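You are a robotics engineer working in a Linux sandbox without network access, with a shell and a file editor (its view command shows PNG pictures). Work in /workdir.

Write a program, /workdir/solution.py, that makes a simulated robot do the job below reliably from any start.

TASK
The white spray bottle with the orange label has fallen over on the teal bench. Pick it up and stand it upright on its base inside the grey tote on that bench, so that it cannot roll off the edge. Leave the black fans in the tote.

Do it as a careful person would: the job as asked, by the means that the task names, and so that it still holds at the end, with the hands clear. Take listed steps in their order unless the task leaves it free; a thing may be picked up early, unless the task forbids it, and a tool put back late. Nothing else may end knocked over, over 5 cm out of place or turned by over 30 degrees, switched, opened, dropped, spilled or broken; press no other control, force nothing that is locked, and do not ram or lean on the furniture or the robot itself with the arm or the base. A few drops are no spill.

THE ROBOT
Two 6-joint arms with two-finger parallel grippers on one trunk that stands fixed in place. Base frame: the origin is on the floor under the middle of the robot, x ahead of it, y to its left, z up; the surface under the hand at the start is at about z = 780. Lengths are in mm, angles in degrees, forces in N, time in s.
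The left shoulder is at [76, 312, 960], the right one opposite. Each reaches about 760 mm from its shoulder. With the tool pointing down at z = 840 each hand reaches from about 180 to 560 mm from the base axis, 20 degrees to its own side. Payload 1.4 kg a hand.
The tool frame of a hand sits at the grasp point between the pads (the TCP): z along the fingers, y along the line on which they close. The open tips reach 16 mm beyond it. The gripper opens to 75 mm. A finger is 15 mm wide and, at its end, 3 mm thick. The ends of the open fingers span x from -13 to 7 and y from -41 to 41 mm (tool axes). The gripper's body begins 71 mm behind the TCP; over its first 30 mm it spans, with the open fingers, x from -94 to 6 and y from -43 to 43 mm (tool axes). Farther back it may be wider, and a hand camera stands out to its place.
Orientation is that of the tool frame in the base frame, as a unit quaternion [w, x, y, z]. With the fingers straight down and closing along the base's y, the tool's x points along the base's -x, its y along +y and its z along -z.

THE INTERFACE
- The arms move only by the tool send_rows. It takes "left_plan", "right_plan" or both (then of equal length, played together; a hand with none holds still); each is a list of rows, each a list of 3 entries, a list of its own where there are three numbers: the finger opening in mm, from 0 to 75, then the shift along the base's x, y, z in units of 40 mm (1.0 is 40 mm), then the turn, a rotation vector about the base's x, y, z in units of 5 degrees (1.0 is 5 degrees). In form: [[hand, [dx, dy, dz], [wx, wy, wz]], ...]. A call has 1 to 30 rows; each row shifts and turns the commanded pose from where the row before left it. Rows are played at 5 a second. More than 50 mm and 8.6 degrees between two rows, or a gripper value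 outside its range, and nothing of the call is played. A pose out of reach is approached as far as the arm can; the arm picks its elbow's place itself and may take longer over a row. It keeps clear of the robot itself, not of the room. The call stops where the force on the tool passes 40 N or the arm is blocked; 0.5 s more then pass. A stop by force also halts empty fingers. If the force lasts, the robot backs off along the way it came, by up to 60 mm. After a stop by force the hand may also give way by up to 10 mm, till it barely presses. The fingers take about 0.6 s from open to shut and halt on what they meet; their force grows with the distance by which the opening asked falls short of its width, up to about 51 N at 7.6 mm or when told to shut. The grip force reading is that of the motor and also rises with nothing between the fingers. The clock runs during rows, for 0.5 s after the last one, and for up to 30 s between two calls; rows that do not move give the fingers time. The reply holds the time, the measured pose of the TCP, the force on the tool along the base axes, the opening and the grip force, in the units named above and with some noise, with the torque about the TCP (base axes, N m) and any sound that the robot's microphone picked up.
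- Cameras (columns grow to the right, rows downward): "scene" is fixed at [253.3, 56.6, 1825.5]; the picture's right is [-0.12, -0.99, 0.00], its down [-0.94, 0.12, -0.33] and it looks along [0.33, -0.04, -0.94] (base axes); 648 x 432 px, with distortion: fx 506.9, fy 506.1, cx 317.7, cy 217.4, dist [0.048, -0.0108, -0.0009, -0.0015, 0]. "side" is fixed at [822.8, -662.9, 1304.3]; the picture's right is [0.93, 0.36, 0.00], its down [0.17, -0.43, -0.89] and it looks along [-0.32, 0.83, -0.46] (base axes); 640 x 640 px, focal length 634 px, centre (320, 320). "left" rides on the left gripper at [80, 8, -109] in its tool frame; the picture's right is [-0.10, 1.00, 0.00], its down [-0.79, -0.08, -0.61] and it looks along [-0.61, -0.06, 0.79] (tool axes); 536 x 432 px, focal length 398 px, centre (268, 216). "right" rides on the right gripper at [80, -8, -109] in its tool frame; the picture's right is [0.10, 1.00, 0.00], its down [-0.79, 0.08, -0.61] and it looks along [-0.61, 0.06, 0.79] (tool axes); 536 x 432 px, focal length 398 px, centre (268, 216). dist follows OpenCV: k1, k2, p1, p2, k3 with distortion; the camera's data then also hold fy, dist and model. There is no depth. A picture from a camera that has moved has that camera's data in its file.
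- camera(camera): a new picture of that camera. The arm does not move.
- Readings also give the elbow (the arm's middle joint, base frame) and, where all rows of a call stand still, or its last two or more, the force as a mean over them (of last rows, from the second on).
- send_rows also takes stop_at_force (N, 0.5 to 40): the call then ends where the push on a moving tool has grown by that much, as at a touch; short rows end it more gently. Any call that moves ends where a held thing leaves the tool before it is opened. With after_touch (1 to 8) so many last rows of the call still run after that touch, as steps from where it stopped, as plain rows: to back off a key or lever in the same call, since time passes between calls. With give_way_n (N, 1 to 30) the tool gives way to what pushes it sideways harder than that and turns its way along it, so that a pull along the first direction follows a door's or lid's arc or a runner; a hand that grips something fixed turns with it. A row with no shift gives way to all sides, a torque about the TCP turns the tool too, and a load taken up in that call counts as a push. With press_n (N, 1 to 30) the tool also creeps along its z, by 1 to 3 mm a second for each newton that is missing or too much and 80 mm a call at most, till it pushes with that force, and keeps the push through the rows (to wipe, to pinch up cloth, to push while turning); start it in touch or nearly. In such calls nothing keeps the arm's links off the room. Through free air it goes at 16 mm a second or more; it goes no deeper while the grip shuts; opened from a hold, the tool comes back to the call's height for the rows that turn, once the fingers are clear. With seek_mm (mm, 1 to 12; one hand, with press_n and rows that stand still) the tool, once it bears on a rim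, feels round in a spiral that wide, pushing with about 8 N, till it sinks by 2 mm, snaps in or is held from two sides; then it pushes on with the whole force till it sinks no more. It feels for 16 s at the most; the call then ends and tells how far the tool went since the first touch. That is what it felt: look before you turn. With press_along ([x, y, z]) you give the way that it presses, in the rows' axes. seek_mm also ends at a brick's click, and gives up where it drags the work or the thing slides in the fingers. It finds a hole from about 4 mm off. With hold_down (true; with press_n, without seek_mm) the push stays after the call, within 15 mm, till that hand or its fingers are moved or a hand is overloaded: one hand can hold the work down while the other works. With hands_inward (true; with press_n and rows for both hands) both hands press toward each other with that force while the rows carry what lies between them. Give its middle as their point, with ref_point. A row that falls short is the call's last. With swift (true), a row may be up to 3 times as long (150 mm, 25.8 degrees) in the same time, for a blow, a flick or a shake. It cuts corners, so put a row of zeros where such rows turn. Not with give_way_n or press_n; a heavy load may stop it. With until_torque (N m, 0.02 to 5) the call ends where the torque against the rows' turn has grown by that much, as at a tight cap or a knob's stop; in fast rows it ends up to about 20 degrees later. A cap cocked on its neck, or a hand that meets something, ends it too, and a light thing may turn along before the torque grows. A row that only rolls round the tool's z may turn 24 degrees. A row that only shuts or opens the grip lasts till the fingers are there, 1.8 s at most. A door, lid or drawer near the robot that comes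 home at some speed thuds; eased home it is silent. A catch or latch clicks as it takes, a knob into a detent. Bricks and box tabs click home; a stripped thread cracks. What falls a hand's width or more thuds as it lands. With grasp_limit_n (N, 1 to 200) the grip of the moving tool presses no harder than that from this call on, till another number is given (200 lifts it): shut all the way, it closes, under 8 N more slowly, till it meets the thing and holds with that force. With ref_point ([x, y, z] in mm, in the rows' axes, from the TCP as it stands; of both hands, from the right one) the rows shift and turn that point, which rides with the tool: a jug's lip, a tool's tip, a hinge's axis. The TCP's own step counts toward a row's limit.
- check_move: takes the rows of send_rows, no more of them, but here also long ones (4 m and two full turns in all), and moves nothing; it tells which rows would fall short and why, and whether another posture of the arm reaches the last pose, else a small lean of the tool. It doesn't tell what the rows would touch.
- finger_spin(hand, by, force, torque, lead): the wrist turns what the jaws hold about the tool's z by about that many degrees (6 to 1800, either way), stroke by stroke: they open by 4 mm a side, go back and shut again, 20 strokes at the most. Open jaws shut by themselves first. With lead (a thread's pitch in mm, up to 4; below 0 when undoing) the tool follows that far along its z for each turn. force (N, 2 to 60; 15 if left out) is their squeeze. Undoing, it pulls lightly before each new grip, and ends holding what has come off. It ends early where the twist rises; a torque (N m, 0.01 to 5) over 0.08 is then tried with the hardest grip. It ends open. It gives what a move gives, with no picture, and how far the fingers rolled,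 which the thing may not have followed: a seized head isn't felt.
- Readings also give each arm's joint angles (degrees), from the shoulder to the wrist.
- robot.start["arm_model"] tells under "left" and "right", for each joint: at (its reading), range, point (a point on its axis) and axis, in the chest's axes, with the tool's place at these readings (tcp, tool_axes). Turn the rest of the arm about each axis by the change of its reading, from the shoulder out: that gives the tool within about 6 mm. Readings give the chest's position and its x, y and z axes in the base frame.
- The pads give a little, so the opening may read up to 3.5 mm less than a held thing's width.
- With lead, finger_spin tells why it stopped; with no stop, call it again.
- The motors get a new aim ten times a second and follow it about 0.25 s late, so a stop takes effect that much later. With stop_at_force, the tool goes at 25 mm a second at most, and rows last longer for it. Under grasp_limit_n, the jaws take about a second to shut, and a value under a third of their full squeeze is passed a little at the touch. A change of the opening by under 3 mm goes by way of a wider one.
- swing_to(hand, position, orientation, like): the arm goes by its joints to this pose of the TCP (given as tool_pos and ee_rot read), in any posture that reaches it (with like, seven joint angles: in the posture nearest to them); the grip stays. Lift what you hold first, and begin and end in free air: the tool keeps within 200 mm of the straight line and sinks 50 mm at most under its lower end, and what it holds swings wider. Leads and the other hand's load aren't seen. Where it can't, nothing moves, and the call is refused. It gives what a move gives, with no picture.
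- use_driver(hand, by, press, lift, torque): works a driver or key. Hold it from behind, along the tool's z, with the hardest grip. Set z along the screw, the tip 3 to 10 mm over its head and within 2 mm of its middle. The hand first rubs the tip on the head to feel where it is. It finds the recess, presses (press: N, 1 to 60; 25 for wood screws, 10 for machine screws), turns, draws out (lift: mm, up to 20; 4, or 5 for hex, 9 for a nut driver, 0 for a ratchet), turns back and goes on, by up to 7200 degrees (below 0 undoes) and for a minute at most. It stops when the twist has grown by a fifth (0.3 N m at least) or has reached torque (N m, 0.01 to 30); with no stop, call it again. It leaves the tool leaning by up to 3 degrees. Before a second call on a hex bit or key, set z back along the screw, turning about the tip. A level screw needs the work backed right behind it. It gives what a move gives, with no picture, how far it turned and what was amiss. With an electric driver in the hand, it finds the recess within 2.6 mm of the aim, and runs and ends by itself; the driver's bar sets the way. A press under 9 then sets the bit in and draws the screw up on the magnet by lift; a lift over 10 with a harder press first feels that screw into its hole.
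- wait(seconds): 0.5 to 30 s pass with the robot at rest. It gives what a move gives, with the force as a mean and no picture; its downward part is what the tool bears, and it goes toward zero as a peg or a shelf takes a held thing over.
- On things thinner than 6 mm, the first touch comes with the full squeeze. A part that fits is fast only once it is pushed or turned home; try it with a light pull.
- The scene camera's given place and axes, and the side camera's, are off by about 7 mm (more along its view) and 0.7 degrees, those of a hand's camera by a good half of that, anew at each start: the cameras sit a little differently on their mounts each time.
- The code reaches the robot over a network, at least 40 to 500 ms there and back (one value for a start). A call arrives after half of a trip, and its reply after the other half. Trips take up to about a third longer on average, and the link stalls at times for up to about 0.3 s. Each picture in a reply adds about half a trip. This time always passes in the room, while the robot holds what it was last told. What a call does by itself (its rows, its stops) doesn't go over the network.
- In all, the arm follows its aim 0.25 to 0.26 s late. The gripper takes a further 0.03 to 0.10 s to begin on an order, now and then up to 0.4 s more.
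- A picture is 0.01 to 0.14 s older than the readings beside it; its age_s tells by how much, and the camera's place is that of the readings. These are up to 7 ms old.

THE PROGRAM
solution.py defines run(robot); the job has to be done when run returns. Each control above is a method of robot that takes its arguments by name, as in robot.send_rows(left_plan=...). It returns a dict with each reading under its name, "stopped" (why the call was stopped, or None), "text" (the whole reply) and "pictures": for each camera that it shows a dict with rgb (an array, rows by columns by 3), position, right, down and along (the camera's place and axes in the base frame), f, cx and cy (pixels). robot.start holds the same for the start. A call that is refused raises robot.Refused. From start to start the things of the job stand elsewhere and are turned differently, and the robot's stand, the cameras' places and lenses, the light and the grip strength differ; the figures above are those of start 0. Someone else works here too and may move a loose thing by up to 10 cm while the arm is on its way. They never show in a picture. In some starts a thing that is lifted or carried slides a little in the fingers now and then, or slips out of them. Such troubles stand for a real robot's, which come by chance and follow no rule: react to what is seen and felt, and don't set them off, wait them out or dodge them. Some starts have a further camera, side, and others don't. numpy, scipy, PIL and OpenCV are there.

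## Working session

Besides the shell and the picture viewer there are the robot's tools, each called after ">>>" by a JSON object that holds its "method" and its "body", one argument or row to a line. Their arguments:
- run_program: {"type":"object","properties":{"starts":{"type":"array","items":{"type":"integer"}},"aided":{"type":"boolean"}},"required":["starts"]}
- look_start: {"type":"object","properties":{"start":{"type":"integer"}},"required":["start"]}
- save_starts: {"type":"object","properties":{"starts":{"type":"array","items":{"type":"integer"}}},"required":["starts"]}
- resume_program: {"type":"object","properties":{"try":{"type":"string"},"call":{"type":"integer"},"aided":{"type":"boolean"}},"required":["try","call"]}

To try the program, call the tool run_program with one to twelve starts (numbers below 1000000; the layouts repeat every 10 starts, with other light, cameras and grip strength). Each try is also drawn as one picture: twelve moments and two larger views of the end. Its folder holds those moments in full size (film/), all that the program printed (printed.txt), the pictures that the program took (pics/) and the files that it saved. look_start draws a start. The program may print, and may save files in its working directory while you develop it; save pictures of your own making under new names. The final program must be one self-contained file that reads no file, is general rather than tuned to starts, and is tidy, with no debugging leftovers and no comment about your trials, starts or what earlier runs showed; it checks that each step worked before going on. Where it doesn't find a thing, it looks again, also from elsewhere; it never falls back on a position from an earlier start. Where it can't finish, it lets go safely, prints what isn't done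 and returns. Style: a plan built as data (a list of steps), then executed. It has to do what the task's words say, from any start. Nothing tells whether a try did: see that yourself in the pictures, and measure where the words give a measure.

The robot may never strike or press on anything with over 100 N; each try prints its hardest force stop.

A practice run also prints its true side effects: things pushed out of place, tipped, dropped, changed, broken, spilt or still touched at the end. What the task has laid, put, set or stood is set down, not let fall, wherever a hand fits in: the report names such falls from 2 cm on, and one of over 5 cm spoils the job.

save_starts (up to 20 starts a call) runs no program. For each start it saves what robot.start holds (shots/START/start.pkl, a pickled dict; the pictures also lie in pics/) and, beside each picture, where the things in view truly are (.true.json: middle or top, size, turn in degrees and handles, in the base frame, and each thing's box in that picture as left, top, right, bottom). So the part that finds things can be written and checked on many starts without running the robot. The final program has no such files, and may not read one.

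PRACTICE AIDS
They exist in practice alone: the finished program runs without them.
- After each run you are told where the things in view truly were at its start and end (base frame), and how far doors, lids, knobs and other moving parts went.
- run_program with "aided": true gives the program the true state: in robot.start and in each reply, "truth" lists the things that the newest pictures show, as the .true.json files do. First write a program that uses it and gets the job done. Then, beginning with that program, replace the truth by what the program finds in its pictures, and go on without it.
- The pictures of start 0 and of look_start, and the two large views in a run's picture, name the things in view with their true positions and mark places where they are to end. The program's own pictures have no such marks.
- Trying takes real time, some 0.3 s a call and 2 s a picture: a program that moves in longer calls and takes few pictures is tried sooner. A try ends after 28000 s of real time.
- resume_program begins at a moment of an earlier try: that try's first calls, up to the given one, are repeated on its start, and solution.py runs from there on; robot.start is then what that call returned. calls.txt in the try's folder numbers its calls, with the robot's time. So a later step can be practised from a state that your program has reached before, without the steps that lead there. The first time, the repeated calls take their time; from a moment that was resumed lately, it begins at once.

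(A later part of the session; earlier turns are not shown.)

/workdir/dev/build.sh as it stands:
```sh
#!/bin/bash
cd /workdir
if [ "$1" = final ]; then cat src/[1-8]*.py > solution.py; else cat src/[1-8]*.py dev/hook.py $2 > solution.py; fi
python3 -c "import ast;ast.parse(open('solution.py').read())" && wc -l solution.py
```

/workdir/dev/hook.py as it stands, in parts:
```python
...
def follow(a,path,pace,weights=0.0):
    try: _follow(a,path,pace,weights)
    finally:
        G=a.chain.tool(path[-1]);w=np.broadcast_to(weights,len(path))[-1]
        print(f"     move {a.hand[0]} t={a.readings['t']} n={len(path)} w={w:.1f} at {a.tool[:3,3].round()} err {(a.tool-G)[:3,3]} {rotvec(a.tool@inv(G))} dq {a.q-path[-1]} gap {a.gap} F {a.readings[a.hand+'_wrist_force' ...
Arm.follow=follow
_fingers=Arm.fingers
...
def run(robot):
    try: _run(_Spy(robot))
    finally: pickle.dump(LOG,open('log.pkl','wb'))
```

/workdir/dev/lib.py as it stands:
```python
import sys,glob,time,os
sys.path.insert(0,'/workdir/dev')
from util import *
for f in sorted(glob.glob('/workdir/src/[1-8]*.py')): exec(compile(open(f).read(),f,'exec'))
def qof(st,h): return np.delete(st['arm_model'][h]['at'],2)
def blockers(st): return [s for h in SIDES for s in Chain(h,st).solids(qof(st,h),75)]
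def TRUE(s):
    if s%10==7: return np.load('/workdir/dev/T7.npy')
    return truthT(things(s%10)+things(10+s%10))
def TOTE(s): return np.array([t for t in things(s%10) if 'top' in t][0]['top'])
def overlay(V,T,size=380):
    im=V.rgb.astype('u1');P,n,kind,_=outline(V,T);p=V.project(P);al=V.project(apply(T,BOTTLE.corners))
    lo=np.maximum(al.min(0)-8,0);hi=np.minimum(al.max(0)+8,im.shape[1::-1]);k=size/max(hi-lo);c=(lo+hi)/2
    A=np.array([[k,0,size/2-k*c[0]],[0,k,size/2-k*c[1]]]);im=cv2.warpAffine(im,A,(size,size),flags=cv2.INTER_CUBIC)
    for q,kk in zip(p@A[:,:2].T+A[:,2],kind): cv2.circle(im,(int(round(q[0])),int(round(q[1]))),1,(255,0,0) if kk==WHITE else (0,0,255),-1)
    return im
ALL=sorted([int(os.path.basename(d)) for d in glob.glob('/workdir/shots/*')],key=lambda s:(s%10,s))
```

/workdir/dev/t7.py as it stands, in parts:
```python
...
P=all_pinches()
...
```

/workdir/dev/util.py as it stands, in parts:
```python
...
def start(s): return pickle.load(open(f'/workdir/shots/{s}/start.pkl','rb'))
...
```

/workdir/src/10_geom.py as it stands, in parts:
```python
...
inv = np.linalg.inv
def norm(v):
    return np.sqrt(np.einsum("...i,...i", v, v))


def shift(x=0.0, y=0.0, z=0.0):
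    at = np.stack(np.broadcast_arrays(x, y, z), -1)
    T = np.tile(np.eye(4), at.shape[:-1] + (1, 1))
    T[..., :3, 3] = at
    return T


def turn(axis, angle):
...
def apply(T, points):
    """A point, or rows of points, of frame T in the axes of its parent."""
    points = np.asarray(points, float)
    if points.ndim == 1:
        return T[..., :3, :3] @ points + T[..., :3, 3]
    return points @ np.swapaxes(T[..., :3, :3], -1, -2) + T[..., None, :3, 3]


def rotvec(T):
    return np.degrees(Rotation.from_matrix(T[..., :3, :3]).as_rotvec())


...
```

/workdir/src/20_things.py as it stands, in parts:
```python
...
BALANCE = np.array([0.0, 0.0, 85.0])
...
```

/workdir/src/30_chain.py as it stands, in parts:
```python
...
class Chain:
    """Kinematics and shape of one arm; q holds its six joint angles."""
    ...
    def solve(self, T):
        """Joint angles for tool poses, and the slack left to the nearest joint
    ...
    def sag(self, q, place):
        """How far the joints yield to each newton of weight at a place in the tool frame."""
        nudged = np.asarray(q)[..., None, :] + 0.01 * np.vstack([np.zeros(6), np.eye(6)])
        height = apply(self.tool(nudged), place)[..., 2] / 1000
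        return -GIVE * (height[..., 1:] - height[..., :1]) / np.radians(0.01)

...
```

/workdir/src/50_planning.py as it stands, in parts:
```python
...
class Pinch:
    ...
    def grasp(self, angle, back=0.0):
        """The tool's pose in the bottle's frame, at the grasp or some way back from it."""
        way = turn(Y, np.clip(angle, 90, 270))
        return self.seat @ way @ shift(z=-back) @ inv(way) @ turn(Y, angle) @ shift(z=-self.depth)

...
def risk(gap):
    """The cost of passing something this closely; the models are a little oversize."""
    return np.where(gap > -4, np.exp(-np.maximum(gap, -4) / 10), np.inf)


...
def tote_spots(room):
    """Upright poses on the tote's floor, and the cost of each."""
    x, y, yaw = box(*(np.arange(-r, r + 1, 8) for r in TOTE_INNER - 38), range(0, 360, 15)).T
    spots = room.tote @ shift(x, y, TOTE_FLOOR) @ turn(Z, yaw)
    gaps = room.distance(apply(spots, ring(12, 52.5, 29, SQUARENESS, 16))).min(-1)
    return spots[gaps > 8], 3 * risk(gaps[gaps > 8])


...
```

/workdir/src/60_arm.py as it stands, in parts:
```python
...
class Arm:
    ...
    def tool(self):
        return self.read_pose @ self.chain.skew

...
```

>>> {"method": "run_program", "body": {
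  "starts": [0],
  "aided": true
}}

```text
start 0: the program ran to its end; ended at 96 s after 40 calls; force stops 0; side effects: none; picture: runs/007_start0/film.png
truly, at the start (base frame, mm): spray bottle middle [512.0, 100.0, 915.0], turned 0.0 degrees; grey fan tote 3 top [763.0, 0.0, 784.0], turned 0.0 degrees; spare fan middle [820.0, 2.0, 793.0], turned 45.0 degrees; spray bottle trigger middle [476.0, 100.0, 1005.0], turned to -0.0 degrees (shut 0.0, open 20.0)
truly, at the end (base frame, mm): spray bottle middle [703.0, 112.0, 919.0], turned -45.0 degrees; grey fan tote 3 top [763.0, 0.0, 784.0], turned 0.0 degrees; spare fan middle [820.0, 2.0, 793.0], turned 45.0 degrees
truly, parts that move: spray bottle trigger turns from 0 (shut) to 20 (open) degrees: -0 at the start, -0 to -0 on the way, -0 at the end
 0.  0. 57.] yaw -45 top 945 lean 7 0s
Step: carry it over the spot
     move l t=69.4 n=8 w=8.0 at [ 673.  115. 1208.] err [-6.8 -0.3 15.8] [-0.1 -1.4  0.1] dq [ 0.2 -1.7  0.2  0.2  0.3 -0.2] gap 23.7 F [-5.6, 0.8, -10.9]
     move l t=71.0 n=1 w=8.0 at [ 679.  114. 1193.] err [ 0.  -0.4  0.5] [-0.   0.4 -0.2] dq [ 0.   0.3 -0.9  0.9 -0.2  0.1] gap 23.7 F [-3.8, -0.6, -8.3]
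     sight a=0.88 moved [ 0.1 -0.3  0.2] [ 0.2 -0.2 -0.2] tcp_b [ -3.9  -2.7 249.8] z_b [57.3  0.  -0.9] | err head [ 9.  6. -4.] base [12.  3. -4.] rot [-0.9 -0.6  2.2] true tilt 5.9
     observe [710. 109. 945.] up [-6.  1. 57.] yaw -47 skew [-0.4  0.4  1.7] offs [[10.0, 2.0, -8.0], [11.0, 6.0, -1.0]] tote [771.  10.] | err head [10.  5. -4.] base [10.  7. -4.] rot [ 0.4 -0.1  0.1] true tilt 6.2
Step: lower it
     move l t=76.5 n=8 w=8.0 at [ 712.  113. 1070.] err [ 0.8 -0.3  4.2] [-0.3 -0.  -0.7] dq [-0.2  0.5 -1.7  0.8 -0.9  0.4] gap 23.7 F [-4.8, 0.1, -5.8]
     move l t=77.5 n=1 w=8.0 at [ 714.  115. 1065.] err [ 2.1  1.1 -1.3] [-0.3  0.   0.4] dq [-0.1  0.4 -0.3 -0.3  0.3  0.3] gap 23.7 F [7.7, -1.1, -4.7]
     sight a=0.91 moved [-0.1  0.   0. ] [ 0.1 -0.1 -0.1] tcp_b [ -3.8  -2.7 249.8] z_b [57.3  0.2 -1. ] | err head [ 9.  4. -3.] base [ 9.  6. -3.] rot [ 0.6 -0.1 -0.2] true tilt 0.8
     move l t=83.6 n=2 w=0.0 at [ 712.  115. 1026.] err [ 0.4  1.  -5.7] [0.5 0.9 0.2] dq [-0.   0.3 -0.3  1.3  0.1 -0.5] gap 23.7 F [-6.3, 0.9, 0.5]
Step: check that it stands
     sight a=0.92 moved [ 0.1 -0.2  0.2] [-0.2  0.1 -0. ] tcp_b [ -4.1  -2.6 249.6] z_b [57.3  0.2 -1. ] | err head [ 9.  3. -8.] base [ 7.  4. -7.] rot [ 0.3  0.3 -0.7] true tilt 0.8
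     observe [714. 114. 777.] up [ 1. -0. 57.] yaw -44 skew [-1.3 -0.   2. ] offs [[7.0, -1.0, -10.0], [10.0, 6.0, -5.0]] tote [766.   6.] | err head [ 9.  3. -7.] base [ 9.  4. -7.] rot [ 0.2 -0.2  0.2] true tilt 0.8
Step: let go of it
     fingers (75.0,) gap 74.6 force 0.0 at [ 712.  115. 1026.]
Step: take the hand away
     move l t=90.6 n=8 w=0.0 at [ 638.  188. 1017.] err [  5.1  -3.2 -11.9] [-0.1  0.9  0.2] dq [ 0.5  1.9 -0.8 -0.3  0.7  0.1] gap 74.6 F [5.5, -1.4, -0.7]
     move l t=96.0 n=1 w=0.0 at [ 310.  476. 1153.] err [0.6 1.4 5.5] [ 0.3 -0.4 -0.9] dq [-0.5  0.5 -1.6  0.6 -0.8 -1.1] gap 74.6 F [-0.3, -1.6, -4.6]
   look True scene tote (array([767.,   4.]), 0.2, [[822.0, 6.0], [832.0, -120.0], [843.0, 123.0]]) bottle [710. 113. 784.] up [-0. -0. 57.] yaw -45 | mid err [4. 4. 0.] 10s
Done: the bottle stands upright in the tote.
```

```bash
cd /workdir; cut -c1-230 runs/007_start0/printed.txt | head -42; wc -l src/*
```

```text
   look True scene tote (array([765.,   5.]), -0.1, [[817.0, 7.0], [829.0, -119.0], [833.0, 124.0]]) bottle [517. 105. 780.] up [-0. -0. 57.] yaw -1 | err head [2. 5. 0.] base [2. 5. 0.] rot [ 0.  -0.  -0.5] true tilt 0.0 14s
     move l t=16.2 n=1 w=0.0 at [ 308.  476. 1143.] err [-1.9  0.7 -4.8] [-0.5  1.1  0.1] dq [-0.2  0.4  0.3  0.5  0.1 -0.2] gap 75.1 F [-1.0, -0.3, -2.8]
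     move r t=20.8 n=1 w=0.0 at [ 308. -476. 1143.] err [-1.4 -1.3 -4.4] [ 0.5  1.1 -0.2] dq [-0.3  0.6  0.1  0.6  0.1 -0.1] gap 75.1 F [1.1, 0.6, -0.7]
   look True scene tote (array([765.,   5.]), -0.1, [[817.0, 7.0], [829.0, -119.0], [833.0, 124.0]]) bottle [517. 105. 780.] up [-0. -0. 57.] yaw -1 | err head [2. 5. 0.] base [2. 5. 0.] rot [ 0.  -0.  -0.5] true tilt 0.0 10s
   way 0.62 left seat [ -2.   0. 248.] az 0 ang 90.0->90.0 end [710. 107. 784.] up [ 0.  0. 57.] yaw -15 top 940 lean 0 4s
Step: go near the bottle
     fingers (75.0,) gap 75.1 force 0.0 at [ 308.  476. 1144.]
     move l t=40.7 n=2 w=0.0 at [ 404.  105. 1035.] err [ 1.8 -0.8  6.7] [-0.4 -1.1 -0.2] dq [-0.2 -0.1 -0.3 -1.3 -0.4 -0.8] gap 75.1 F [0.0, 0.8, 2.5]
Step: check that it is still there
Step: close in on it
     sight a=0.91 moved [  5.9  -3.9 -11.3] [-0.9  0.2  0.3] tcp_b [-119.1    3.3  265.7] z_b [57.3 -0.5  1.3] | err head [  8.   1. -11.] base [  7.  -3. -11.] rot [-0.9  0.2 -0.2] true tilt 0.0
     move l t=44.4 n=8 w=0.0 at [ 466.  103. 1011.] err [-2.8  1.8 -6.4] [1.  0.5 0.1] dq [ 0.2  0.3  1.  -0.6  0.3 -0.6] gap 75.1 F [-3.2, 2.4, 0.0]
     move l t=45.5 n=1 w=0.0 at [ 469.  100. 1018.] err [ 0.8 -0.7  1.2] [ 0.  -0.2  0.1] dq [ 0.1  0.2 -0.3 -0.1  0.2 -0.2] gap 75.1 F [-1.2, 1.4, -0.5]
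     sight a=0.96 moved [3.5 2.  0.8] [ 0.3  1.6 -0.2] tcp_b [-57.7  -2.9 246.9] z_b [57.3  0.3  1.8] | err head [ 11.   3. -10.] base [  5.   4. -10.] rot [ 0.3  1.6 -0.7] true tilt 0.0
     move l t=47.9 n=8 w=0.0 at [ 522.  102. 1022.] err [ 0.5 -1.3  3.1] [-0.5 -0.5 -0.1] dq [ 0.1 -0.  -0.2 -0.3  0.   0.2] gap 75.1 F [-4.0, 1.7, -0.1]
     move l t=48.9 n=1 w=0.0 at [ 522.  102. 1020.] err [ 0.2 -0.5  1.1] [-0.2  0.  -0.1] dq [ 0.  -0.1 -0.2  0.3 -0.1  0.2] gap 75.1 F [-3.5, 0.9, 0.0]
     sight a=0.83 moved [ 0.1  1.3 -0.8] [-0.1 -0.3 -0. ] tcp_b [ -4.8  -1.8 249.9] z_b [57.3 -0.1 -0.3] | err head [11.  4. -9.] base [13.  4. -9.] rot [-0.1 -0.3 -0.5] true tilt 0.0
     skew [ 0.1 -1.5  0.7] offs [[10.0, -1.0, -9.0], [0.0, 0.0, 0.0]] miss [ 0.1 -1.8  1.9]
Step: pinch the bottle
     fingers (0, 200.0) gap 23.7 force 51.6 at [ 522.  102. 1020.]
     sight a=0.86 moved [-0.5  1.1  0.1] [-0.3 -0.3  0.1] tcp_b [ -4.2  -3.1 249.8] z_b [57.3 -0.2 -0.6] | err head [11.  4. -9.] base [12.  3. -9.] rot [-0.3 -0.3 -0.4] true tilt 0.0
Step: lift it
     move l t=53.9 n=1 w=6.4 at [ 522.  102. 1022.] err [0.  0.1 2. ] [-0.3 -0.3  0. ] dq [-0.  -0.2  0.  -0.3 -0.   0.1] gap 23.7 F [-0.2, -0.8, -4.3]
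     move l t=55.5 n=8 w=8.0 at [ 522.  103. 1035.] err [  0.1   1.1 -12. ] [0.6 1.  0.1] dq [-0.1  1.   0.8 -0.7 -0.1  0.1] gap 23.7 F [0.2, -0.4, -12.1]
     move l t=56.9 n=1 w=8.0 at [ 522.  103. 1045.] err [-0.6  1.  -2.1] [ 0.2  0.3 -0. ] dq [-0.1 -0.1  0.3  0.2 -0.1  0. ] gap 23.7 F [0.1, 0.0, -11.0]
     sight a=0.84 moved [-0.7 -0.   1.5] [-0.1 -0.3 -0.2] tcp_b [ -3.5  -3.  250.3] z_b [57.3  0.  -0.6] | err head [11.  4. -7.] base [12.  3. -7.] rot [-0.2 -0.3 -0.6] true tilt 0.0
     move l t=61.0 n=8 w=8.0 at [ 526.  101. 1191.] err [ 2.9 -0.9  0.9] [-0.4 -0.3 -0.1] dq [-0.2  0.5 -0.4 -0.4 -0.3  0.2] gap 23.7 F [-0.4, 0.9, -10.3]
     sight a=0.88 moved [ 0.1 -0.1  0.4] [-0.3 -0.3  0.3] tcp_b [ -3.6  -2.9 250. ] z_b [57.3 -0.2 -0.9] | err head [10.  6. -7.] base [12.  2. -7.] rot [-0.9 -0.4 -0.3] true tilt 0.5
     observe [529. 104. 941.] up [ 0.  0. 57.] yaw 2 skew [-2.6 -0.5  1.4] offs [[10.0, -1.0, -9.0], [12.0, 4.0, -3.0]] tote [770.   4.] | err head [10.  7. -7.] base [ 7.  6. -7.] rot [-0.2  0.5  2.4] true tilt 0.5
Step: choose its spot
   way 0.42 left seat [ -2.   0. 248.] az 0 ang 90.0->90.0 end [713. 106. 784.] up [ 0.  0. 57.] yaw -45 top 945 lean 7 0s
Step: carry it over the spot
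     move l t=69.4 n=8 w=8.0 at [ 673.  115. 1208.] err [-6.8 -0.3 15.8] [-0.1 -1.4  0.1] dq [ 0.2 -1.7  0.2  0.2  0.3 -0.2] gap 23.7 F [-5.6, 0.8, -10.9]
     move l t=71.0 n=1 w=8.0 at [ 679.  114. 1193.] err [ 0.  -0.4  0.5] [-0.   0.4 -0.2] dq [ 0.   0.3 -0.9  0.9 -0.2  0.1] gap 23.7 F [-3.8, -0.6, -8.3]
     sight a=0.88 moved [ 0.1 -0.3  0.2] [ 0.2 -0.2 -0.2] tcp_b [ -3.9  -2.7 249.8] z_b [57.3  0.  -0.9] | err head [ 9.  6. -4.] base [12.  3. -4.] rot [-0.9 -0.6  2.2] true tilt 5.9
     observe [710. 109. 945.] up [-6.  1. 57.] yaw -47 skew [-0.4  0.4  1.7] offs [[10.0, 2.0, -8.0], [11.0, 6.0, -1.0]] tote [771.  10.] | err head [10.  5. -4.] base [10.  7. -4.] rot [ 0.4 -0.1  0.1] true tilt 6.2
Step: lower it
     move l t=76.5 n=8 w=8.0 at [ 712.  113. 1070.] err [ 0.8 -0.3  4.2] [-0.3 -0.  -0.7] dq [-0.2  0.5 -1.7  0.8 -0.9  0.4] gap 23.7 F [-4.8, 0.1, -5.8]
     move l t=77.5 n=1 w=8.0 at [ 714.  115. 1065.] err [ 2.1  1.1 -1.3] [-0.3  0.   0.4] dq [-0.1  0.4 -0.3 -0.3  0.3  0.3] gap 23.7 F [7.7, -1.1, -4.7]
     sight a=0.91 moved [-0.1  0.   0. ] [ 0.1 -0.1 -0.1] tcp_b [ -3.8  -2.7 249.8] z_b [57.3  0.2 -1. ] | err head [ 9.  4. -3.] base [ 9.  6. -3.] rot [ 0.6 -0.1 -0.2] true tilt 0.8
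     move l t=83.6 n=2 w=0.0 at [ 712.  115. 1026.] err [ 0.4  1.  -5.7] [0.5 0.9 0.2] dq [-0.   0.3 -0.3  1.3  0.1 -0.5] gap 23.7 F [-6.3, 0.9, 0.5]
Step: check that it stands
  131 src/10_geom.py
  155 src/20_things.py
   97 src/30_chain.py
  314 src/40_vision.py
  240 src/50_planning.py
  106 src/60_arm.py
  322 src/70_job.py
 1365 total
```

View /workdir/runs/007_start0/film.png

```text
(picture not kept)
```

```bash
cd /workdir; python3 - <<'E'
s=open('dev/hook.py').read()
s=s.replace("LOG=[];","""import builtins
_LINES=[]
def print(*a):
    line=' '.join(map(str,a));_LINES.append(line)
    if line.startswith(('Setback','Done','Not')): builtins.print(line[:200])
LOG=[];""")
s=s.replace("    finally: pickle.dump(LOG,open('log.pkl','wb'))","    finally:\n        pickle.dump(LOG,open('log.pkl','wb'));open('dev.txt','w').write('\\n'.join(_LINES)+'\\n')")
open('dev/hook.py','w').write(s)
s=open('src/50_planning.py').read()
s=s.replace("    return spots[gaps > 8], 3 * risk(gaps[gaps > 8])","    return spots[gaps > 8], (3 * risk(gaps) + (x ** 2 + y ** 2) / 250 ** 2)[gaps > 8]")
open('src/50_planning.py','w').write(s)
E
dev/build.sh; ls runs/007_start0 runs/007_start0/pics | head -20
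```

```text
1446 solution.py
runs/007_start0:
calls.txt
film
film.png
log.pkl
pics
printed.txt
solution.py

runs/007_start0/pics:
000_left.json
000_left.png
000_right.json
000_right.png
000_scene.json
000_scene.png
000_side.json
000_side.png
001_scene.json
001_scene.png
```

>>> {"method": "run_program", "body": {
  "starts": [6,7,5],
  "aided": true
}}

```text
start 6: the program crashed; ended at 137 s after 47 calls; force stops 1, the hardest at 45 N; side effects: spray is still touched; picture: runs/008_start6/film.png
truly, at the start (base frame, mm): spray bottle middle [397.0, 199.0, 833.0], turned -77.0 degrees; grey fan tote 3 top [780.0, 153.0, 784.0], turned 0.0 degrees; spare fan middle [837.0, 155.0, 793.0], turned 45.0 degrees; spray bottle trigger middle [305.0, 202.0, 799.0], turned to -0.0 degrees (shut 0.0, open 20.0)
truly, at the end (base frame, mm): spray bottle middle [363.0, 202.0, 833.0], turned -84.0 degrees; grey fan tote 3 top [780.0, 153.0, 784.0], turned 0.0 degrees; spare fan middle [837.0, 155.0, 793.0], turned 45.0 degrees; spray bottle trigger middle [272.0, 211.0, 799.0], turned to -0.0 degrees (shut 0.0, open 20.0)
truly, parts that move: spray bottle trigger turns from 0 (shut) to 20 (open) degrees: -0 at the start, -0 to -0 on the way, -0 at the end
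Setback: the fingers shut on 31 mm, not on their seat
Setback: the bottle does not come to stand on its base
Traceback (most recent call last):
  File "solution.py", line 1360, in run
    action(*arguments)
    ~~~~~~^^^^^^^^^^^^
  File "solution.py", line 1417, in g
    out=f(j,*a,**k)
  File "solution.py", line 1303, in steady
    raise Setback("the bottle does not come to stand on its base")
<run_path>.Setback: the bottle does not come to stand on its base

During handling of the above exception, another exception occurred:

Traceback (most recent call last):
  File "solution.py", line 1444, in run
    try: _run(_Spy(robot))
         ~~~~^^^^^^^^^^^^^
  File "solution.py", line 1364, in run
    job.back_off()
    ~~~~~~~~~~~~^^
  File "solution.py", line 1312, in back_off
    self.arm.follow(path, GENTLE, weights)
    ~~~~~~~~~~~~~~~^^^^^^^^^^^^^^^^^^^^^^^
  File "solution.py", line 1432, in follow
    try: _follow(a,path,pace,weights)
         ~~~~~~~^^^^^^^^^^^^^^^^^^^^^
  File "solution.py", line 1019, in follow
    self.send(*strides(self.chain.tool(resampled(aims, at))))
    ~~~~~~~~~^^^^^^^^^^^^^^^^^^^^^^^^^^^^^^^^^^^^^^^^^^^^^^^^
  File "solution.py", line 995, in send
    raise Setback(f"the move was stopped: {self.readings['stopped']}")
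<run_path>.Setback: the move was stopped: stopped in row 23 (left hand): the force on the tool passed its limit at 45 N (the readings are from after the stop); the commanded pose is now the measured one

start 7: the program ran to its end; ended at 400 s after 85 calls; force stops 0; side effects: none; picture: runs/008_start7/film.png
truly, at the start (base frame, mm): spray bottle middle [754.0, 185.0, 868.0], turned -85.0 degrees; grey fan tote 3 top [708.0, 50.0, 784.0], turned 0.0 degrees; spare fan middle [765.0, 51.0, 793.0], turned 46.0 degrees
truly, at the end (base frame, mm): spray bottle middle [743.0, 182.0, 867.0], turned -86.0 degrees; grey fan tote 3 top [703.0, 50.0, 784.0], turned 1.0 degrees; spare fan middle [761.0, 52.0, 793.0], turned 47.0 degrees; spray bottle trigger middle [821.0, 225.0, 905.0], turned to -0.0 degrees (shut 0.0, open 20.0); grey fan tote 3 middle [703.0, 50.0, 840.0], turned 91.0 degrees; spare fan middle [773.0, 172.0, 793.0], turned 97.0 degrees; spare fan middle [777.0, -74.0, 793.0], turned 27.0 degrees
truly, parts that move: spray bottle trigger turns from 0 (shut) to 20 (open) degrees: -0 at the start, -0 to -0 on the way, -0 at the end
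Setback: the hand's camera does not show the bottle where it should be
Setback: the hand's camera does not show the bottle where it should be
Setback: the hand's camera does not show the bottle where it should be
Setback: the hand's camera does not show the bottle where it should be
Setback: the hand's camera does not show the bottle where it should be
Setback: the hand's camera does not show the bottle where it should be
Setback: the hand's camera does not show the bottle where it should be
Setback: the move was stopped: stopped in row 3 (left hand): the arm was blocked; the commanded pose is now the measured one
Not done: the bottle does not stand in the tote.

start 5: the program ran to its end; ended at 328 s after 82 calls; force stops 0; side effects: spray tipped; picture: runs/008_start5/film.png
truly, at the start (base frame, mm): spray bottle middle [612.0, 150.0, 915.0], turned 0.0 degrees; grey fan tote 3 top [780.0, -114.0, 784.0], turned 0.0 degrees; spare fan middle [837.0, -112.0, 793.0], turned 45.0 degrees; spray bottle trigger middle [576.0, 150.0, 1005.0], turned to -0.0 degrees (shut 0.0, open 20.0)
truly, at the end (base frame, mm): spray bottle middle [672.0, 7.0, 867.0], turned 25.0 degrees; grey fan tote 3 top [761.0, -94.0, 784.0], turned 1.0 degrees; spare fan middle [818.0, -93.0, 793.0], turned 46.0 degrees
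truly, parts that move: spray bottle trigger turns from 0 (shut) to 20 (open) degrees: -0 at the start, -0 to -0 on the way, -0 at the end
Setback: the move was stopped: stopped in row 3 (left hand): the arm was blocked; the commanded pose is now the measured one
Setback: the move was stopped: stopped in row 16 (left hand): the arm was blocked; the commanded pose is now the measured one
Setback: the move was stopped: stopped in row 14 (left hand): the arm was blocked; the commanded pose is now the measured one
Setback: no arm has a clear way to move the bottle
Setback: no arm has a clear way to move the bottle
Setback: no arm has a clear way to move the bottle
Setback: no arm has a clear way to move the bottle
Setback: no arm has a clear way to move the bottle
Not done: the bottle does not stand in the tote.
```

```bash
cd /workdir; cut -c1-215 runs/008_start5/dev.txt | sed -n 4,62p
```

```text
   look True scene tote (array([ 788., -110.]), -0.1, [[840.0, -108.0], [855.0, 12.0], [855.0, -231.0]]) bottle [624. 156. 780.] up [ 0.  0. 57.] yaw -1 | err head [8. 6. 0.] base [8. 6. 0.] rot [-0.   0.  -0.7] tru
   way 0.99 left seat [ -2.   0. 248.] az 0 ang 90.0->90.0 end [732.   0. 784.] up [ 0.  0. 57.] yaw -30 top 945 lean 7 5s
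Step: go near the bottle
     fingers (75.0,) gap 74.9 force 0.1 at [ 309.  474. 1144.]
     move l t=44.7 n=2 w=0.0 at [ 510.  158. 1036.] err [0.8 0.  8.5] [-0.7 -1.1 -0.1] dq [-0.1 -0.6 -0.3 -0.3 -0.3  0.1] gap 74.9 F [-0.6, 0.6, 3.5]
Step: check that it is still there
Step: close in on it
     sight a=0.92 moved [  1.5   0.2 -14. ] [2.1 2.  2. ] tcp_b [-116.3    4.4  266.4] z_b [57.2 -2.   3.2] | err head [ 10.   6. -14.] base [  1.  15. -14.] rot [2.  2.  1.3] true tilt 0.0
     move l t=48.2 n=8 w=0.0 at [ 568.  153. 1015.] err [-3.4  0.9 -3. ] [-0.1 -0.2 -0.1] dq [ 0.1 -0.2  1.3 -1.4 -0.  -0. ] gap 74.9 F [-4.4, 1.8, -0.2]
     sight a=0.93 moved [2.3 1.5 0.9] [ 0.4  0.5 -0.2] tcp_b [-60.6  -0.9 243.6] z_b [57.3  0.2  0.7] | err head [13.  3. -9.] base [11.  5. -9.] rot [ 0.4  0.5 -0.9] true tilt 0.0
     move l t=50.9 n=8 w=0.0 at [ 624.  153. 1022.] err [ 0.2 -0.2  2.1] [-0.1 -0.4  0.4] dq [ 0.2  0.  -0.1 -0.3  0.6 -0.1] gap 74.9 F [-4.5, 0.8, -1.0]
     sight a=0.85 moved [ 0.4  0.7 -0.3] [-0.1  0.  -0.1] tcp_b [ -5.1  -1.  250.4] z_b [57.3  0.4  0.4] | err head [13.  4. -9.] base [13.  4. -9.] rot [-0.1  0.  -0.7] true tilt 0.0
     skew [ 1.7 -2.5 -2.4] offs [[5.0, -2.0, -9.0], [0.0, 0.0, 0.0]] miss [-0.1 -1.   2.4]
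Step: pinch the bottle
     fingers (0, 200.0) gap 24.1 force 58.5 at [ 625.  152. 1020.]
     sight a=0.82 moved [-1.3  0.9 -0. ] [ 0.1 -0.8 -0.1] tcp_b [ -2.7  -2.9 248.7] z_b [57.3  0.  -0.9] | err head [12.  5. -9.] base [15.  5. -9.] rot [ 0.1 -0.8 -0.8] true tilt 0.0
Step: lift it
     move l t=56.3 n=1 w=6.4 at [ 625.  153. 1023.] err [0.5 0.3 2.7] [-0.2 -0.5 -0. ] dq [-0.1 -0.1 -0.  -0.4 -0.1 -0. ] gap 24.1 F [-4.2, 0.9, -7.3]
     move l t=58.1 n=8 w=8.0 at [ 626.  153. 1030.] err [  1.2   0.2 -17.4] [0.6 1.5 0.2] dq [-0.   1.6  0.5 -0.5  0.2 -0.1] gap 24.1 F [-1.2, -1.0, -11.2]
     move l t=59.7 n=1 w=8.0 at [ 625.  153. 1048.] err [-0.   0.2  0.2] [0.1 0.2 0.1] dq [ 0.  -0.  -0.2  0.4  0.1 -0. ] gap 24.1 F [-0.8, -0.5, -10.5]
     sight a=0.87 moved [0.6 0.1 2.8] [-0.2 -0.3 -0. ] tcp_b [ -2.8  -2.7 248.5] z_b [57.3  0.  -0.7] | err head [13.  4. -5.] base [16.  4. -5.] rot [-0.1 -0.9 -0.7] true tilt 0.0
     move l t=63.9 n=8 w=8.0 at [ 626.  153. 1204.] err [ 1.   0.4 10.5] [-0.4 -1.2 -0. ] dq [-0.1  0.1 -1.4  0.  -0.1 -0.1] gap 24.1 F [-3.6, 1.0, -10.2]
     move l t=65.6 n=1 w=8.0 at [ 619.  154. 1129.] err [ -5.1   1.4 -64.9] [ 4.4 11.7 -0.3] dq [-0.   2.3  0.8  9.4 -0.3 -0. ] gap 24.1 F [-0.1, 0.4, -6.2]
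Setback: the move was stopped: stopped in row 3 (left hand): the arm was blocked; the commanded pose is now the measured one
     move l t=74.0 n=20 w=0.0 at [ 627.  151. 1019.] err [ 2.1 -1.3 -0.5] [ 0.2  0.7 -0.2] dq [-0.   0.3 -1.1  1.4 -0.3  0. ] gap 24.1 F [-6.9, 1.7, 6.7]
     fingers (75.0,) gap 74.5 force 0.1 at [ 627.  150. 1012.]
     move l t=78.9 n=8 w=0.0 at [520. 153. 996.] err [  2.8   1.2 -18.5] [1.1 2.2 0. ] dq [-0.4  2.3 -0.1  0.3 -0.4 -0. ] gap 74.5 F [2.8, -0.4, 0.5]
     move l t=84.6 n=2 w=0.0 at [ 308.  478. 1148.] err [-1.2  3.1  0.1] [ 0.  -0.2  0.8] dq [-0.6 -0.   0.1 -0.3  0.1  0.2] gap 74.5 F [1.1, -0.9, -2.1]
   look True scene tote (array([ 787., -112.]), -0.2, [[842.0, -110.0], [857.0, -230.0], [858.0, 10.0]]) bottle [623. 155. 780.] up [-0. -0. 57.] yaw -2 | err head [13.  4. -0.] base [11.  4. -0.] rot [ 0.   0.5 -0.
   way 1.08 left seat [ -2.   0. 255.] az 0 ang 80.0->80.0 end [739. -18. 784.] up [ 0.  0. 57.] yaw -30 top 945 lean 7 2s
Step: go near the bottle
     fingers (75.0,) gap 74.5 force 0.0 at [ 308.  478. 1149.]
     move l t=106.3 n=2 w=0.0 at [ 508.  154. 1042.] err [-0.6 -3.3  7.4] [-0.3 -0.5 -0.3] dq [ 0.4 -0.9 -0.6  1.   0.1  0.1] gap 74.5 F [0.5, -0.7, 1.8]
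Step: check that it is still there
Step: close in on it
     sight a=0.94 moved [ 0.2 -2.4 -9.2] [ 0.4  0.3 -0.4] tcp_b [-115.7   -1.7  270.4] z_b [56.3  0.2 10.7] | err head [13.  1. -9.] base [ 9.  3. -9.] rot [ 0.4  0.8 -0.8] true tilt 0.5
     move l t=109.6 n=8 w=0.0 at [ 565.  155. 1022.] err [-3.1  1.  -3.7] [0.5 0.2 0.1] dq [ 0.1 -0.1  1.  -0.7  0.1 -0.4] gap 74.5 F [-3.4, 1.4, 0.7]
     sight a=0.95 moved [0.3 1.4 0.2] [-0.2 -0.4  0.1] tcp_b [-58.3  -0.4 251. ] z_b [56.5 -0.1  9.3] | err head [13.  3. -8.] base [13.  2. -8.] rot [-0.2  0.1 -0.4] true tilt 0.5
     move l t=112.1 n=8 w=0.0 at [ 619.  154. 1028.] err [ 0.  -0.7  2.1] [-0.2 -0.3  0.2] dq [ 0.2 -0.  -0.2 -0.1  0.3 -0. ] gap 74.5 F [-4.1, 0.2, -0.1]
     sight a=0.78 moved [ 0.7  0.8 -0.1] [-0.  -0.1  0. ] tcp_b [ -5.6  -1.5 256.7] z_b [56.4  0.2 10.1] | err head [14.  4. -9.] base [12.  4. -9.] rot [ 0.   0.3 -0.4] true tilt 0.5
     skew [ 1.4 -2.3 -2.5] offs [[6.0, -1.0, -18.0], [0.0, 0.0, 0.0]] miss [-0.7 -1.5  2.2]
Step: pinch the bottle
     fingers (0, 200.0) gap 23.9 force 57.8 at [ 619.  154. 1028.]
     sight a=0.92 moved [-0.   0.8 -0.1] [-0.1 -0.4 -0.1] tcp_b [ -5.   -2.4 257.1] z_b [56.5 -0.   9.6] | err head [14.  4. -9.] base [13.  4. -9.] rot [-0.1  0.1 -0.5] true tilt 0.5
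Step: lift it
     move l t=117.3 n=1 w=6.4 at [ 619.  154. 1031.] err [-0.1  0.   3. ] [-0.2 -0.5 -0. ] dq [-0.  -0.2 -0.  -0.4 -0.  -0. ] gap 23.9 F [-0.8, 0.4, -7.2]
     move l t=119.1 n=8 w=8.0 at [ 620.  154. 1039.] err [  1.3  -0.1 -16.7] [0.5 1.5 0.1] dq [-0.   1.5  0.4 -0.3  0.   0.1] gap 23.9 F [-1.6, -0.3, -12.1]
     move l t=120.7 n=1 w=8.0 at [ 619.  154. 1055.] err [-0.3  0.7 -1.5] [0.  0.3 0. ] dq [-0.1 -0.1  0.1  0.3 -0.1  0.1] gap 23.9 F [-0.1, 0.1, -11.1]
     sight a=0.91 moved [-0.1 -0.1  2.8] [-0.1 -0.  -0.2] tcp_b [ -5.   -2.3 257.2] z_b [56.4  0.1 10.1] | err head [13.  4. -5.] base [14.  4. -5.] rot [-0.2 -0.2 -0.7] true tilt 0.1
     move l t=125.7 n=8 w=8.0 at [ 623.  152. 1120.] err [  4.1  -1.4 -81.9] [ 4.8 13.4 -0.1] dq [-0.1  3.3  1.3  9.7 -0.1  0.3] gap 23.9 F [0.7, -0.4, -7.1]
Setback: the move was stopped: stopped in row 16 (left hand): the arm was blocked; the commanded pose is now the measured one
     move l t=134.1 n=19 w=0.0 at [ 620.  153. 1028.] err [ 0.4 -0.5  0.3] [0.3 0.6 0.2] dq [ 0.1 -0.2 -0.4  1.2  0.3 -0.1] gap 23.9 F [-4.2, 1.7, 4.9]
     fingers (75.0,) gap 74.6 force 0.0 at [ 621.  153. 1019.]
     move l t=138.9 n=8 w=0.0 at [ 513.  156. 1011.] err [  2.1   0.9 -11.4] [ 0.3  1.1 -0.2] dq [-0.4  1.5  0.1 -0.3 -0.6  0.4] gap 74.6 F [3.1, -1.1, -0.7]
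     move l t=144.7 n=2 w=0.0 at [ 310.  476. 1151.] err [0.4 0.7 2.9] [ 0.7 -0.   0.2] dq [ 0.4  0.1 -0.6  0.1  0.8  0. ] gap 74.6 F [0.9, 0.2, 0.1]
   look True scene tote (array([ 787., -114.]), -0.2, [[839.0, -106.0], [858.0, 11.0], [854.0, -229.0]]) bottle [617. 155. 780.] up [ 0.  0. 57.] yaw -1 | err head [12.  2. -0.] base [12.  2. -0.] rot [ 0.   0.  -0.
   way 1.10 left seat [ -2.   0. 255.] az 0 ang 80.0->80.0 end [731. -36. 784.] up [ 0.  0. 57.] yaw -30 top 945 lean 7 2s
Step: go near the bottle
     fingers (75.0,) gap 74.6 force 0.1 at [ 310.  476. 1152.]
```

```bash
cd /workdir; grep -n -i "blocked" runs/008_start5/calls.txt | cut -c1-400; head -24 runs/008_start5/calls.txt | cut -c1-200 | tail -12; cut -c1-215 runs/008_start5/dev.txt | sed -n 72,100p | grep -v sight; cat > dev/t10.py <<'E'
from t7 import *
st=start(5);ch=Chain('left',st);p=P[0]
for xy,z,ang,lean in (((524,102),940,90,0),((712,110),945,90,7),((627,153),805,90,0),((627,153),945,90,0),((619,154),805,80,0),((619,154),945,80,0),((619,154),945,100,0),((619,154),945,120,0),((732,0),945,90,7)):
    B=shift(*xy,z)@(turn(Z,-30)@turn(Y,-lean) if lean else np.eye(4));T=B@p.grasp(ang);q,sl=ch.solve(T);y=8*ch.sag(q,apply(inv(p.grasp(ang)),BALANCE));A=ch.tool(q-y)
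    print(xy,z,ang,q,round(sl),y,(A-T)[:3,3],norm((A-T)[:3,3]).round(),norm(rotvec(A@inv(T))).round(1),ch.solve(A)[1].round())
E
cd dev; python3 t10.py
```

```text
13 53.1 s send_rows
14 53.2 s camera
15 56.3 s send_rows
16 58.1 s send_rows
17 59.7 s send_rows
18 59.8 s camera
19 63.9 s send_rows
20 65.6 s send_rows
21 69.8 s send_rows
22 74.0 s send_rows
23 75.8 s send_rows
24 78.9 s send_rows
Step: pinch the bottle
     fingers (0, 200.0) gap 23.8 force 57.9 at [ 613.  157. 1026.]
Step: lift it
     move l t=177.8 n=1 w=6.4 at [ 613.  157. 1029.] err [0.5 0.  2.4] [-0.2 -0.5 -0. ] dq [-0.   0.  -0.1 -0.4 -0.1 -0. ] gap 23.8 F [-2.6, 0.9, -6.1]
     move l t=179.7 n=8 w=8.0 at [ 614.  156. 1037.] err [  0.3  -1.  -16.8] [ 0.6  1.5 -0. ] dq [ 0.1  1.5  0.6 -0.6  0.1 -0. ] gap 23.8 F [0.3, 0.0, -11.5]
     move l t=181.3 n=1 w=8.0 at [ 614.  156. 1054.] err [ 0.4 -0.3 -0.3] [ 0.1  0.4 -0.2] dq [-0.1 -0.1 -0.2  0.8 -0.3  0.1] gap 23.8 F [-0.8, 0.1, -10.8]
     move l t=185.7 n=8 w=8.0 at [ 616.  157. 1200.] err [ 2.9  0.1 -0.1] [-0.3 -0.3  0.1] dq [-0.1  0.6 -0.5 -0.5  0.1  0.1] gap 23.8 F [-0.9, 0.4, -11.6]
     observe [620. 158. 945.] up [ 0.  0. 57.] yaw 1 skew [-0.8 -1.2 -1.7] offs [[8.0, 5.0, -23.0], [11.0, -4.0, -9.0]] tote [ 787. -107.] | err head [12.  6. -5.] base [11.  7. -5.] rot [0.3 0.2 1.7] true tilt 0.6
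Step: choose its spot
   way 0.73 left seat [ -2.   0. 255.] az 0 ang 80.0->80.0 end [739. -13. 784.] up [ 0.  0. 57.] yaw -30 top 945 lean 7 0s
Step: carry it over the spot
     move l t=192.3 n=8 w=8.0 at [ 699.    5. 1219.] err [-6.4  4.8 21. ] [-0.8 -1.6  0.5] dq [-0.  -1.9  0.3 -0.2  0.4 -0.1] gap 23.8 F [-10.0, 4.9, -10.4]
     move l t=194.1 n=1 w=8.0 at [ 705.   -0. 1200.] err [-0.2 -0.3  1.9] [0.2 0.  0. ] dq [ 0.   0.2 -0.8  0.7  0.  -0.2] gap 23.8 F [-11.9, 5.7, -11.1]
     observe [739. -10. 948.] up [-6.  2. 57.] yaw -31 skew [ 1.  -0.5 -1.2] offs [[8.0, 5.0, -23.0], [17.0, -8.0, -3.0]] tote [ 787. -106.] | err head [16.  1. -1.] base [14.  4. -1.] rot [0.6 0.5 0.6] true tilt 7.
Step: lower it
     move l t=200.1 n=8 w=8.0 at [ 733.  -14. 1038.] err [ -0.1  -3.5 -32.6] [ 2.6  5.9 -0.8] dq [ 0.1  1.6 -1.9  6.8 -0.8  0. ] gap 23.7 F [-2.4, 2.2, -1.2]
Setback: the move was stopped: stopped in row 14 (left hand): the arm was blocked; the commanded pose is now the measured one
     move l t=214.5 n=36 w=0.0 at [ 626.  109. 1019.] err [ 13.5 -47.8  -7.8] [-12.   -0.7  -8.3] dq [ 1.7  5.6 -5.2 -1.7 -4.9 12.4] gap 23.8 F [-10.5, -1.2, 9.1]
     fingers (75.0,) gap 75.1 force 0.0 at [629. 148. 954.]
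     move l t=219.4 n=8 w=0.0 at [519. 155. 952.] err [ -2.2   3.1 -24. ] [1.7 2.8 0.3] dq [-0.1  2.4  0.6  0.1  0.2 -0.3] gap 75.1 F [4.2, -0.8, -2.1]
     move l t=224.9 n=1 w=0.0 at [ 309.  475. 1150.] err [-0.  -0.3  1.7] [ 0.2 -0.1  0.3] dq [ 0.2  0.  -0.4  0.2  0.4  0.3] gap 75.1 F [-3.0, -2.2, -6.8]
   look True scene tote (array([769., -87.]), 0.7, [[840.0, -201.0], [837.0, 39.0], [827.0, -82.0]]) bottle [743. -86. 807.] up [-24.  44.  27.] yaw 25 | mid err [11. 10.  4.] 25s
Setback: no arm has a clear way to move the bottle
   look True scene tote (array([769., -87.]), 0.7, [[840.0, -201.0], [837.0, 39.0], [827.0, -82.0]]) bottle [743. -86. 807.] up [-24.  44.  27.] yaw 25 | mid err [11. 10.  4.] 56s
Setback: no arm has a clear way to move the bottle
(524, 102) 940 90 [ 34.07   1.58 100.36 -11.94 124.07  -0.  ] 54 [-0.    2.74  2.7   9.85 -0.   -0.  ] [-8.62  5.83 81.29] 82.0 15.3 54.0
(712, 110) 945 90 [ 10.42  31.26  68.27 -16.96  70.57   2.48] 55 [-0.    3.72  2.93 11.74 -0.39 -0.  ] [-25.41   5.74 112.16] 115.0 18.4 51.0
(627, 153) 805 90 [ 20.37  22.24 106.72 -38.97 110.37  -0.  ] 49 [-0.    3.24  2.67 10.7  -0.   -0.  ] [-1.08  0.4  96.91] 97.0 16.6 38.0
(627, 153) 945 90 [ 20.37  16.98  81.23  -8.21 110.37  -0.  ] 67 [-0.    3.24  2.8  10.7  -0.   -0.  ] [-14.47   5.38  98.36] 100.0 16.7 65.0
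(619, 154) 805 80 [ 20.88  24.95 114.25 -59.88 110.55  -3.79] 28 [-0.    3.19  2.55 10.83  0.53 -0.  ] [-8.81  1.82 93.91] 94.0 16.6 17.0
(619, 154) 945 80 [ 20.88  14.4   94.51 -29.59 110.55  -3.79] 58 [-0.    3.19  2.82 10.83  0.53 -0.  ] [-21.68   6.73  97.49] 100.0 16.9 48.0
(619, 154) 945 100 [ 20.14  19.71  67.75  13.17 109.83   3.64] 54 [-0.    3.2   2.69 10.22 -0.47 -0.  ] [-6.85  3.88 93.2 ] 94.0 16.1 51.0
(619, 154) 945 120 [ 18.65  43.44  13.76  64.16 106.08   9.58] -27 [-0.    3.1   2.05  8.35 -0.96 -0.  ] [-12.73   7.16  51.48] 54.0 13.5 0.0
(732, 0) 945 90 [21.75 47.7  40.64 -5.42 81.82  1.01] 14 [-0.    4.06  2.94 12.16 -0.16 -0.  ] [-29.31  12.18 122.85] 127.0 19.2 11.0
```

```bash
cd /workdir; cut -c1-215 runs/008_start7/dev.txt | sed -n 4,22p; echo ...;  grep -n -B12 "blocked" runs/008_start7/dev.txt | cut -c1-215; grep -c . runs/008_start7/dev.txt
```

```text
   look True scene tote (array([724.,  76.]), -0.7, [[782.0, 74.0], [787.0, -52.0], [796.0, 194.0]]) bottle [654. 198. 807.] up [50.  4. 27.] yaw -85 | mid err [18. 26.  4.] 26s
   way 6.21 left seat [  0.   0. 158.] az 90 ang 50.0->107.5 end [641. 197. 784.] up [-0. -0. 57.] yaw -85 top 807 lean 4 5s
Step: go near the bottle
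     fingers (70,) gap 70.0 force 0.1 at [ 310.  475. 1144.]
     move l t=61.1 n=1 w=0.0 at [730. 206. 991.] err [-2.2  1.8  8.6] [ 0.2 -0.3 -0.3] dq [-0.2 -1.2  0.5  0.4 -0.3 -0.4] gap 70.0 F [-7.2, 2.1, -0.4]
Step: check that it is still there
Step: close in on it
     sight a=0.13 moved [-1.1  0.9  0.6] [ 0.1 -0.   1.6] tcp_b [  -3.  -123.6  155.8] z_b [ 1.7 43.7 37. ] | err head [15. 26.  8.] base [19. 27.  0.] rot [ 3.  -1.7  1.3] true tilt 63.3
Setback: the hand's camera does not show the bottle where it should be
     fingers (70,) gap 70.0 force 0.1 at [730. 206. 991.]
     move l t=67.6 n=8 w=0.0 at [ 632.  196. 1018.] err [  3.5  -2.3 -12.1] [ 0.3  0.8 -0.1] dq [ 0.2  1.7 -0.3 -0.5  0.1 -0. ] gap 70.0 F [4.8, -0.7, 0.3]
     move l t=72.8 n=1 w=0.0 at [ 310.  476. 1151.] err [0.4 1.2 3.2] [ 0.1 -0.6  0.5] dq [-0.2  0.  -0.6 -0.1  0.1  0.4] gap 70.0 F [1.1, -0.5, -0.9]
   look True scene tote (array([724.,  76.]), -0.7, [[782.0, 74.0], [787.0, -52.0], [796.0, 194.0]]) bottle [654. 198. 807.] up [50.  4. 27.] yaw -85 | mid err [18. 26.  4.] 25s
   way 6.20 left seat [  0.   0. 158.] az 90 ang 50.0->107.5 end [641. 197. 784.] up [-0. -0. 57.] yaw -85 top 807 lean 4 3s
Step: go near the bottle
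     fingers (70,) gap 70.0 force 0.1 at [ 309.  476. 1152.]
     move l t=106.9 n=1 w=0.0 at [730. 206. 990.] err [-3.1  1.5  7.9] [-0.1 -0.1 -0.1] dq [-0.1 -1.3  0.6  0.6 -0.2 -0. ] gap 70.0 F [0.9, -1.0, 0.7]
Step: check that it is still there
Step: close in on it
...
103-     move l t=379.5 n=8 w=0.0 at [780. 175. 903.] err [11.8 -1.1 29.5] [-1.6 -5.  -0. ] dq [-0.2 -0.7 -1.3 -3.2 -0.4  0.3] gap 70.0 F [2.3, -1.5, 5.1]
104-     move l t=381.6 n=1 w=0.0 at [768. 180. 869.] err [ 0.2  3.8 -4.7] [1.3 1.5 0.8] dq [-0.   2.4 -4.9  4.1  1.1 -0.5] gap 70.1 F [-10.5, 2.9, 6.4]
105-     move l t=383.2 n=1 w=0.0 at [767. 179. 871.] err [-0.9  3.4 -2.5] [0.5 0.5 0.5] dq [-0.1  0.1 -0.1  0.5  0.5 -0.2] gap 70.1 F [11.2, -3.1, 5.6]
106-     move l t=384.4 n=1 w=0.0 at [767. 177. 871.] err [-0.8  1.  -3. ] [0.5 0.6 0.3] dq [ 0.1  0.5 -0.9  1.   0.5 -0.2] gap 70.1 F [-14.6, 3.3, 6.7]
107-     sight a=0.93 moved [-9.4 -0.7 -7.1] [-0.3  0.5 -0.9] tcp_b [ -1.   -5.6 162.3] z_b [-1.4 43.9 36.8] | err head [-10.  -8. -13.] base [ -8.  -2. -18.] rot [ 2.1 -1.2 -0.4] true tilt 63.3
108-     move l t=386.2 n=8 w=0.0 at [763. 175. 874.] err [ 4.2 -0.5  7. ] [-0.3 -1.9 -0.1] dq [-0.1 -0.3  0.5 -2.2 -0.1 -0.2] gap 70.1 F [1.2, -0.1, 5.8]
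109-     move l t=387.6 n=1 w=0.0 at [763. 175. 871.] err [4.  0.  4.8] [-0.3 -1.1 -0.1] dq [-0.1  0.4 -1.  -0.5 -0.2 -0.1] gap 70.1 F [-6.6, 3.0, 5.6]
110-     move l t=388.9 n=1 w=0.0 at [762. 176. 871.] err [3.  0.4 4. ] [-0.2 -0.9 -0. ] dq [-0.1  0.1 -0.5 -0.6 -0.1 -0.1] gap 70.1 F [-2.9, 1.6, 5.8]
111-     move l t=390.1 n=1 w=0.0 at [762. 176. 870.] err [2.8 0.3 3.6] [-0.2 -0.8  0.1] dq [-0.1  0.3 -0.7 -0.3  0.1  0. ] gap 70.3 F [-4.0, 2.9, 5.5]
112-     sight a=0.95 moved [-6.8 -3.3 -2.7] [ 0.4 -0.1 -0.4] tcp_b [ -3.   -7.  164.5] z_b [-0.3 43.5 37.3] | err head [-17.  -7. -15.] base [-13.  -5. -22.] rot [ 2.4 -1.8  0.7] true tilt 63.2
113-     move l t=392.3 n=8 w=0.0 at [759. 174. 871.] err [7.2 2.5 6.8] [-0.7 -1.8  0.4] dq [-0.4  0.7 -1.6 -1.  -0.   0.3] gap 70.1 F [7.4, 0.8, 6.1]
114-     move l t=394.2 n=1 w=0.0 at [761. 174. 875.] err [ 9.2  2.5 11.5] [-0.6 -3.1  0.8] dq [-0.3  0.5 -1.2 -2.4  0.6  0.2] gap 70.0 F [5.3, -0.9, 0.1]
115:Setback: the move was stopped: stopped in row 3 (left hand): the arm was blocked; the commanded pose is now the measured one
118
```

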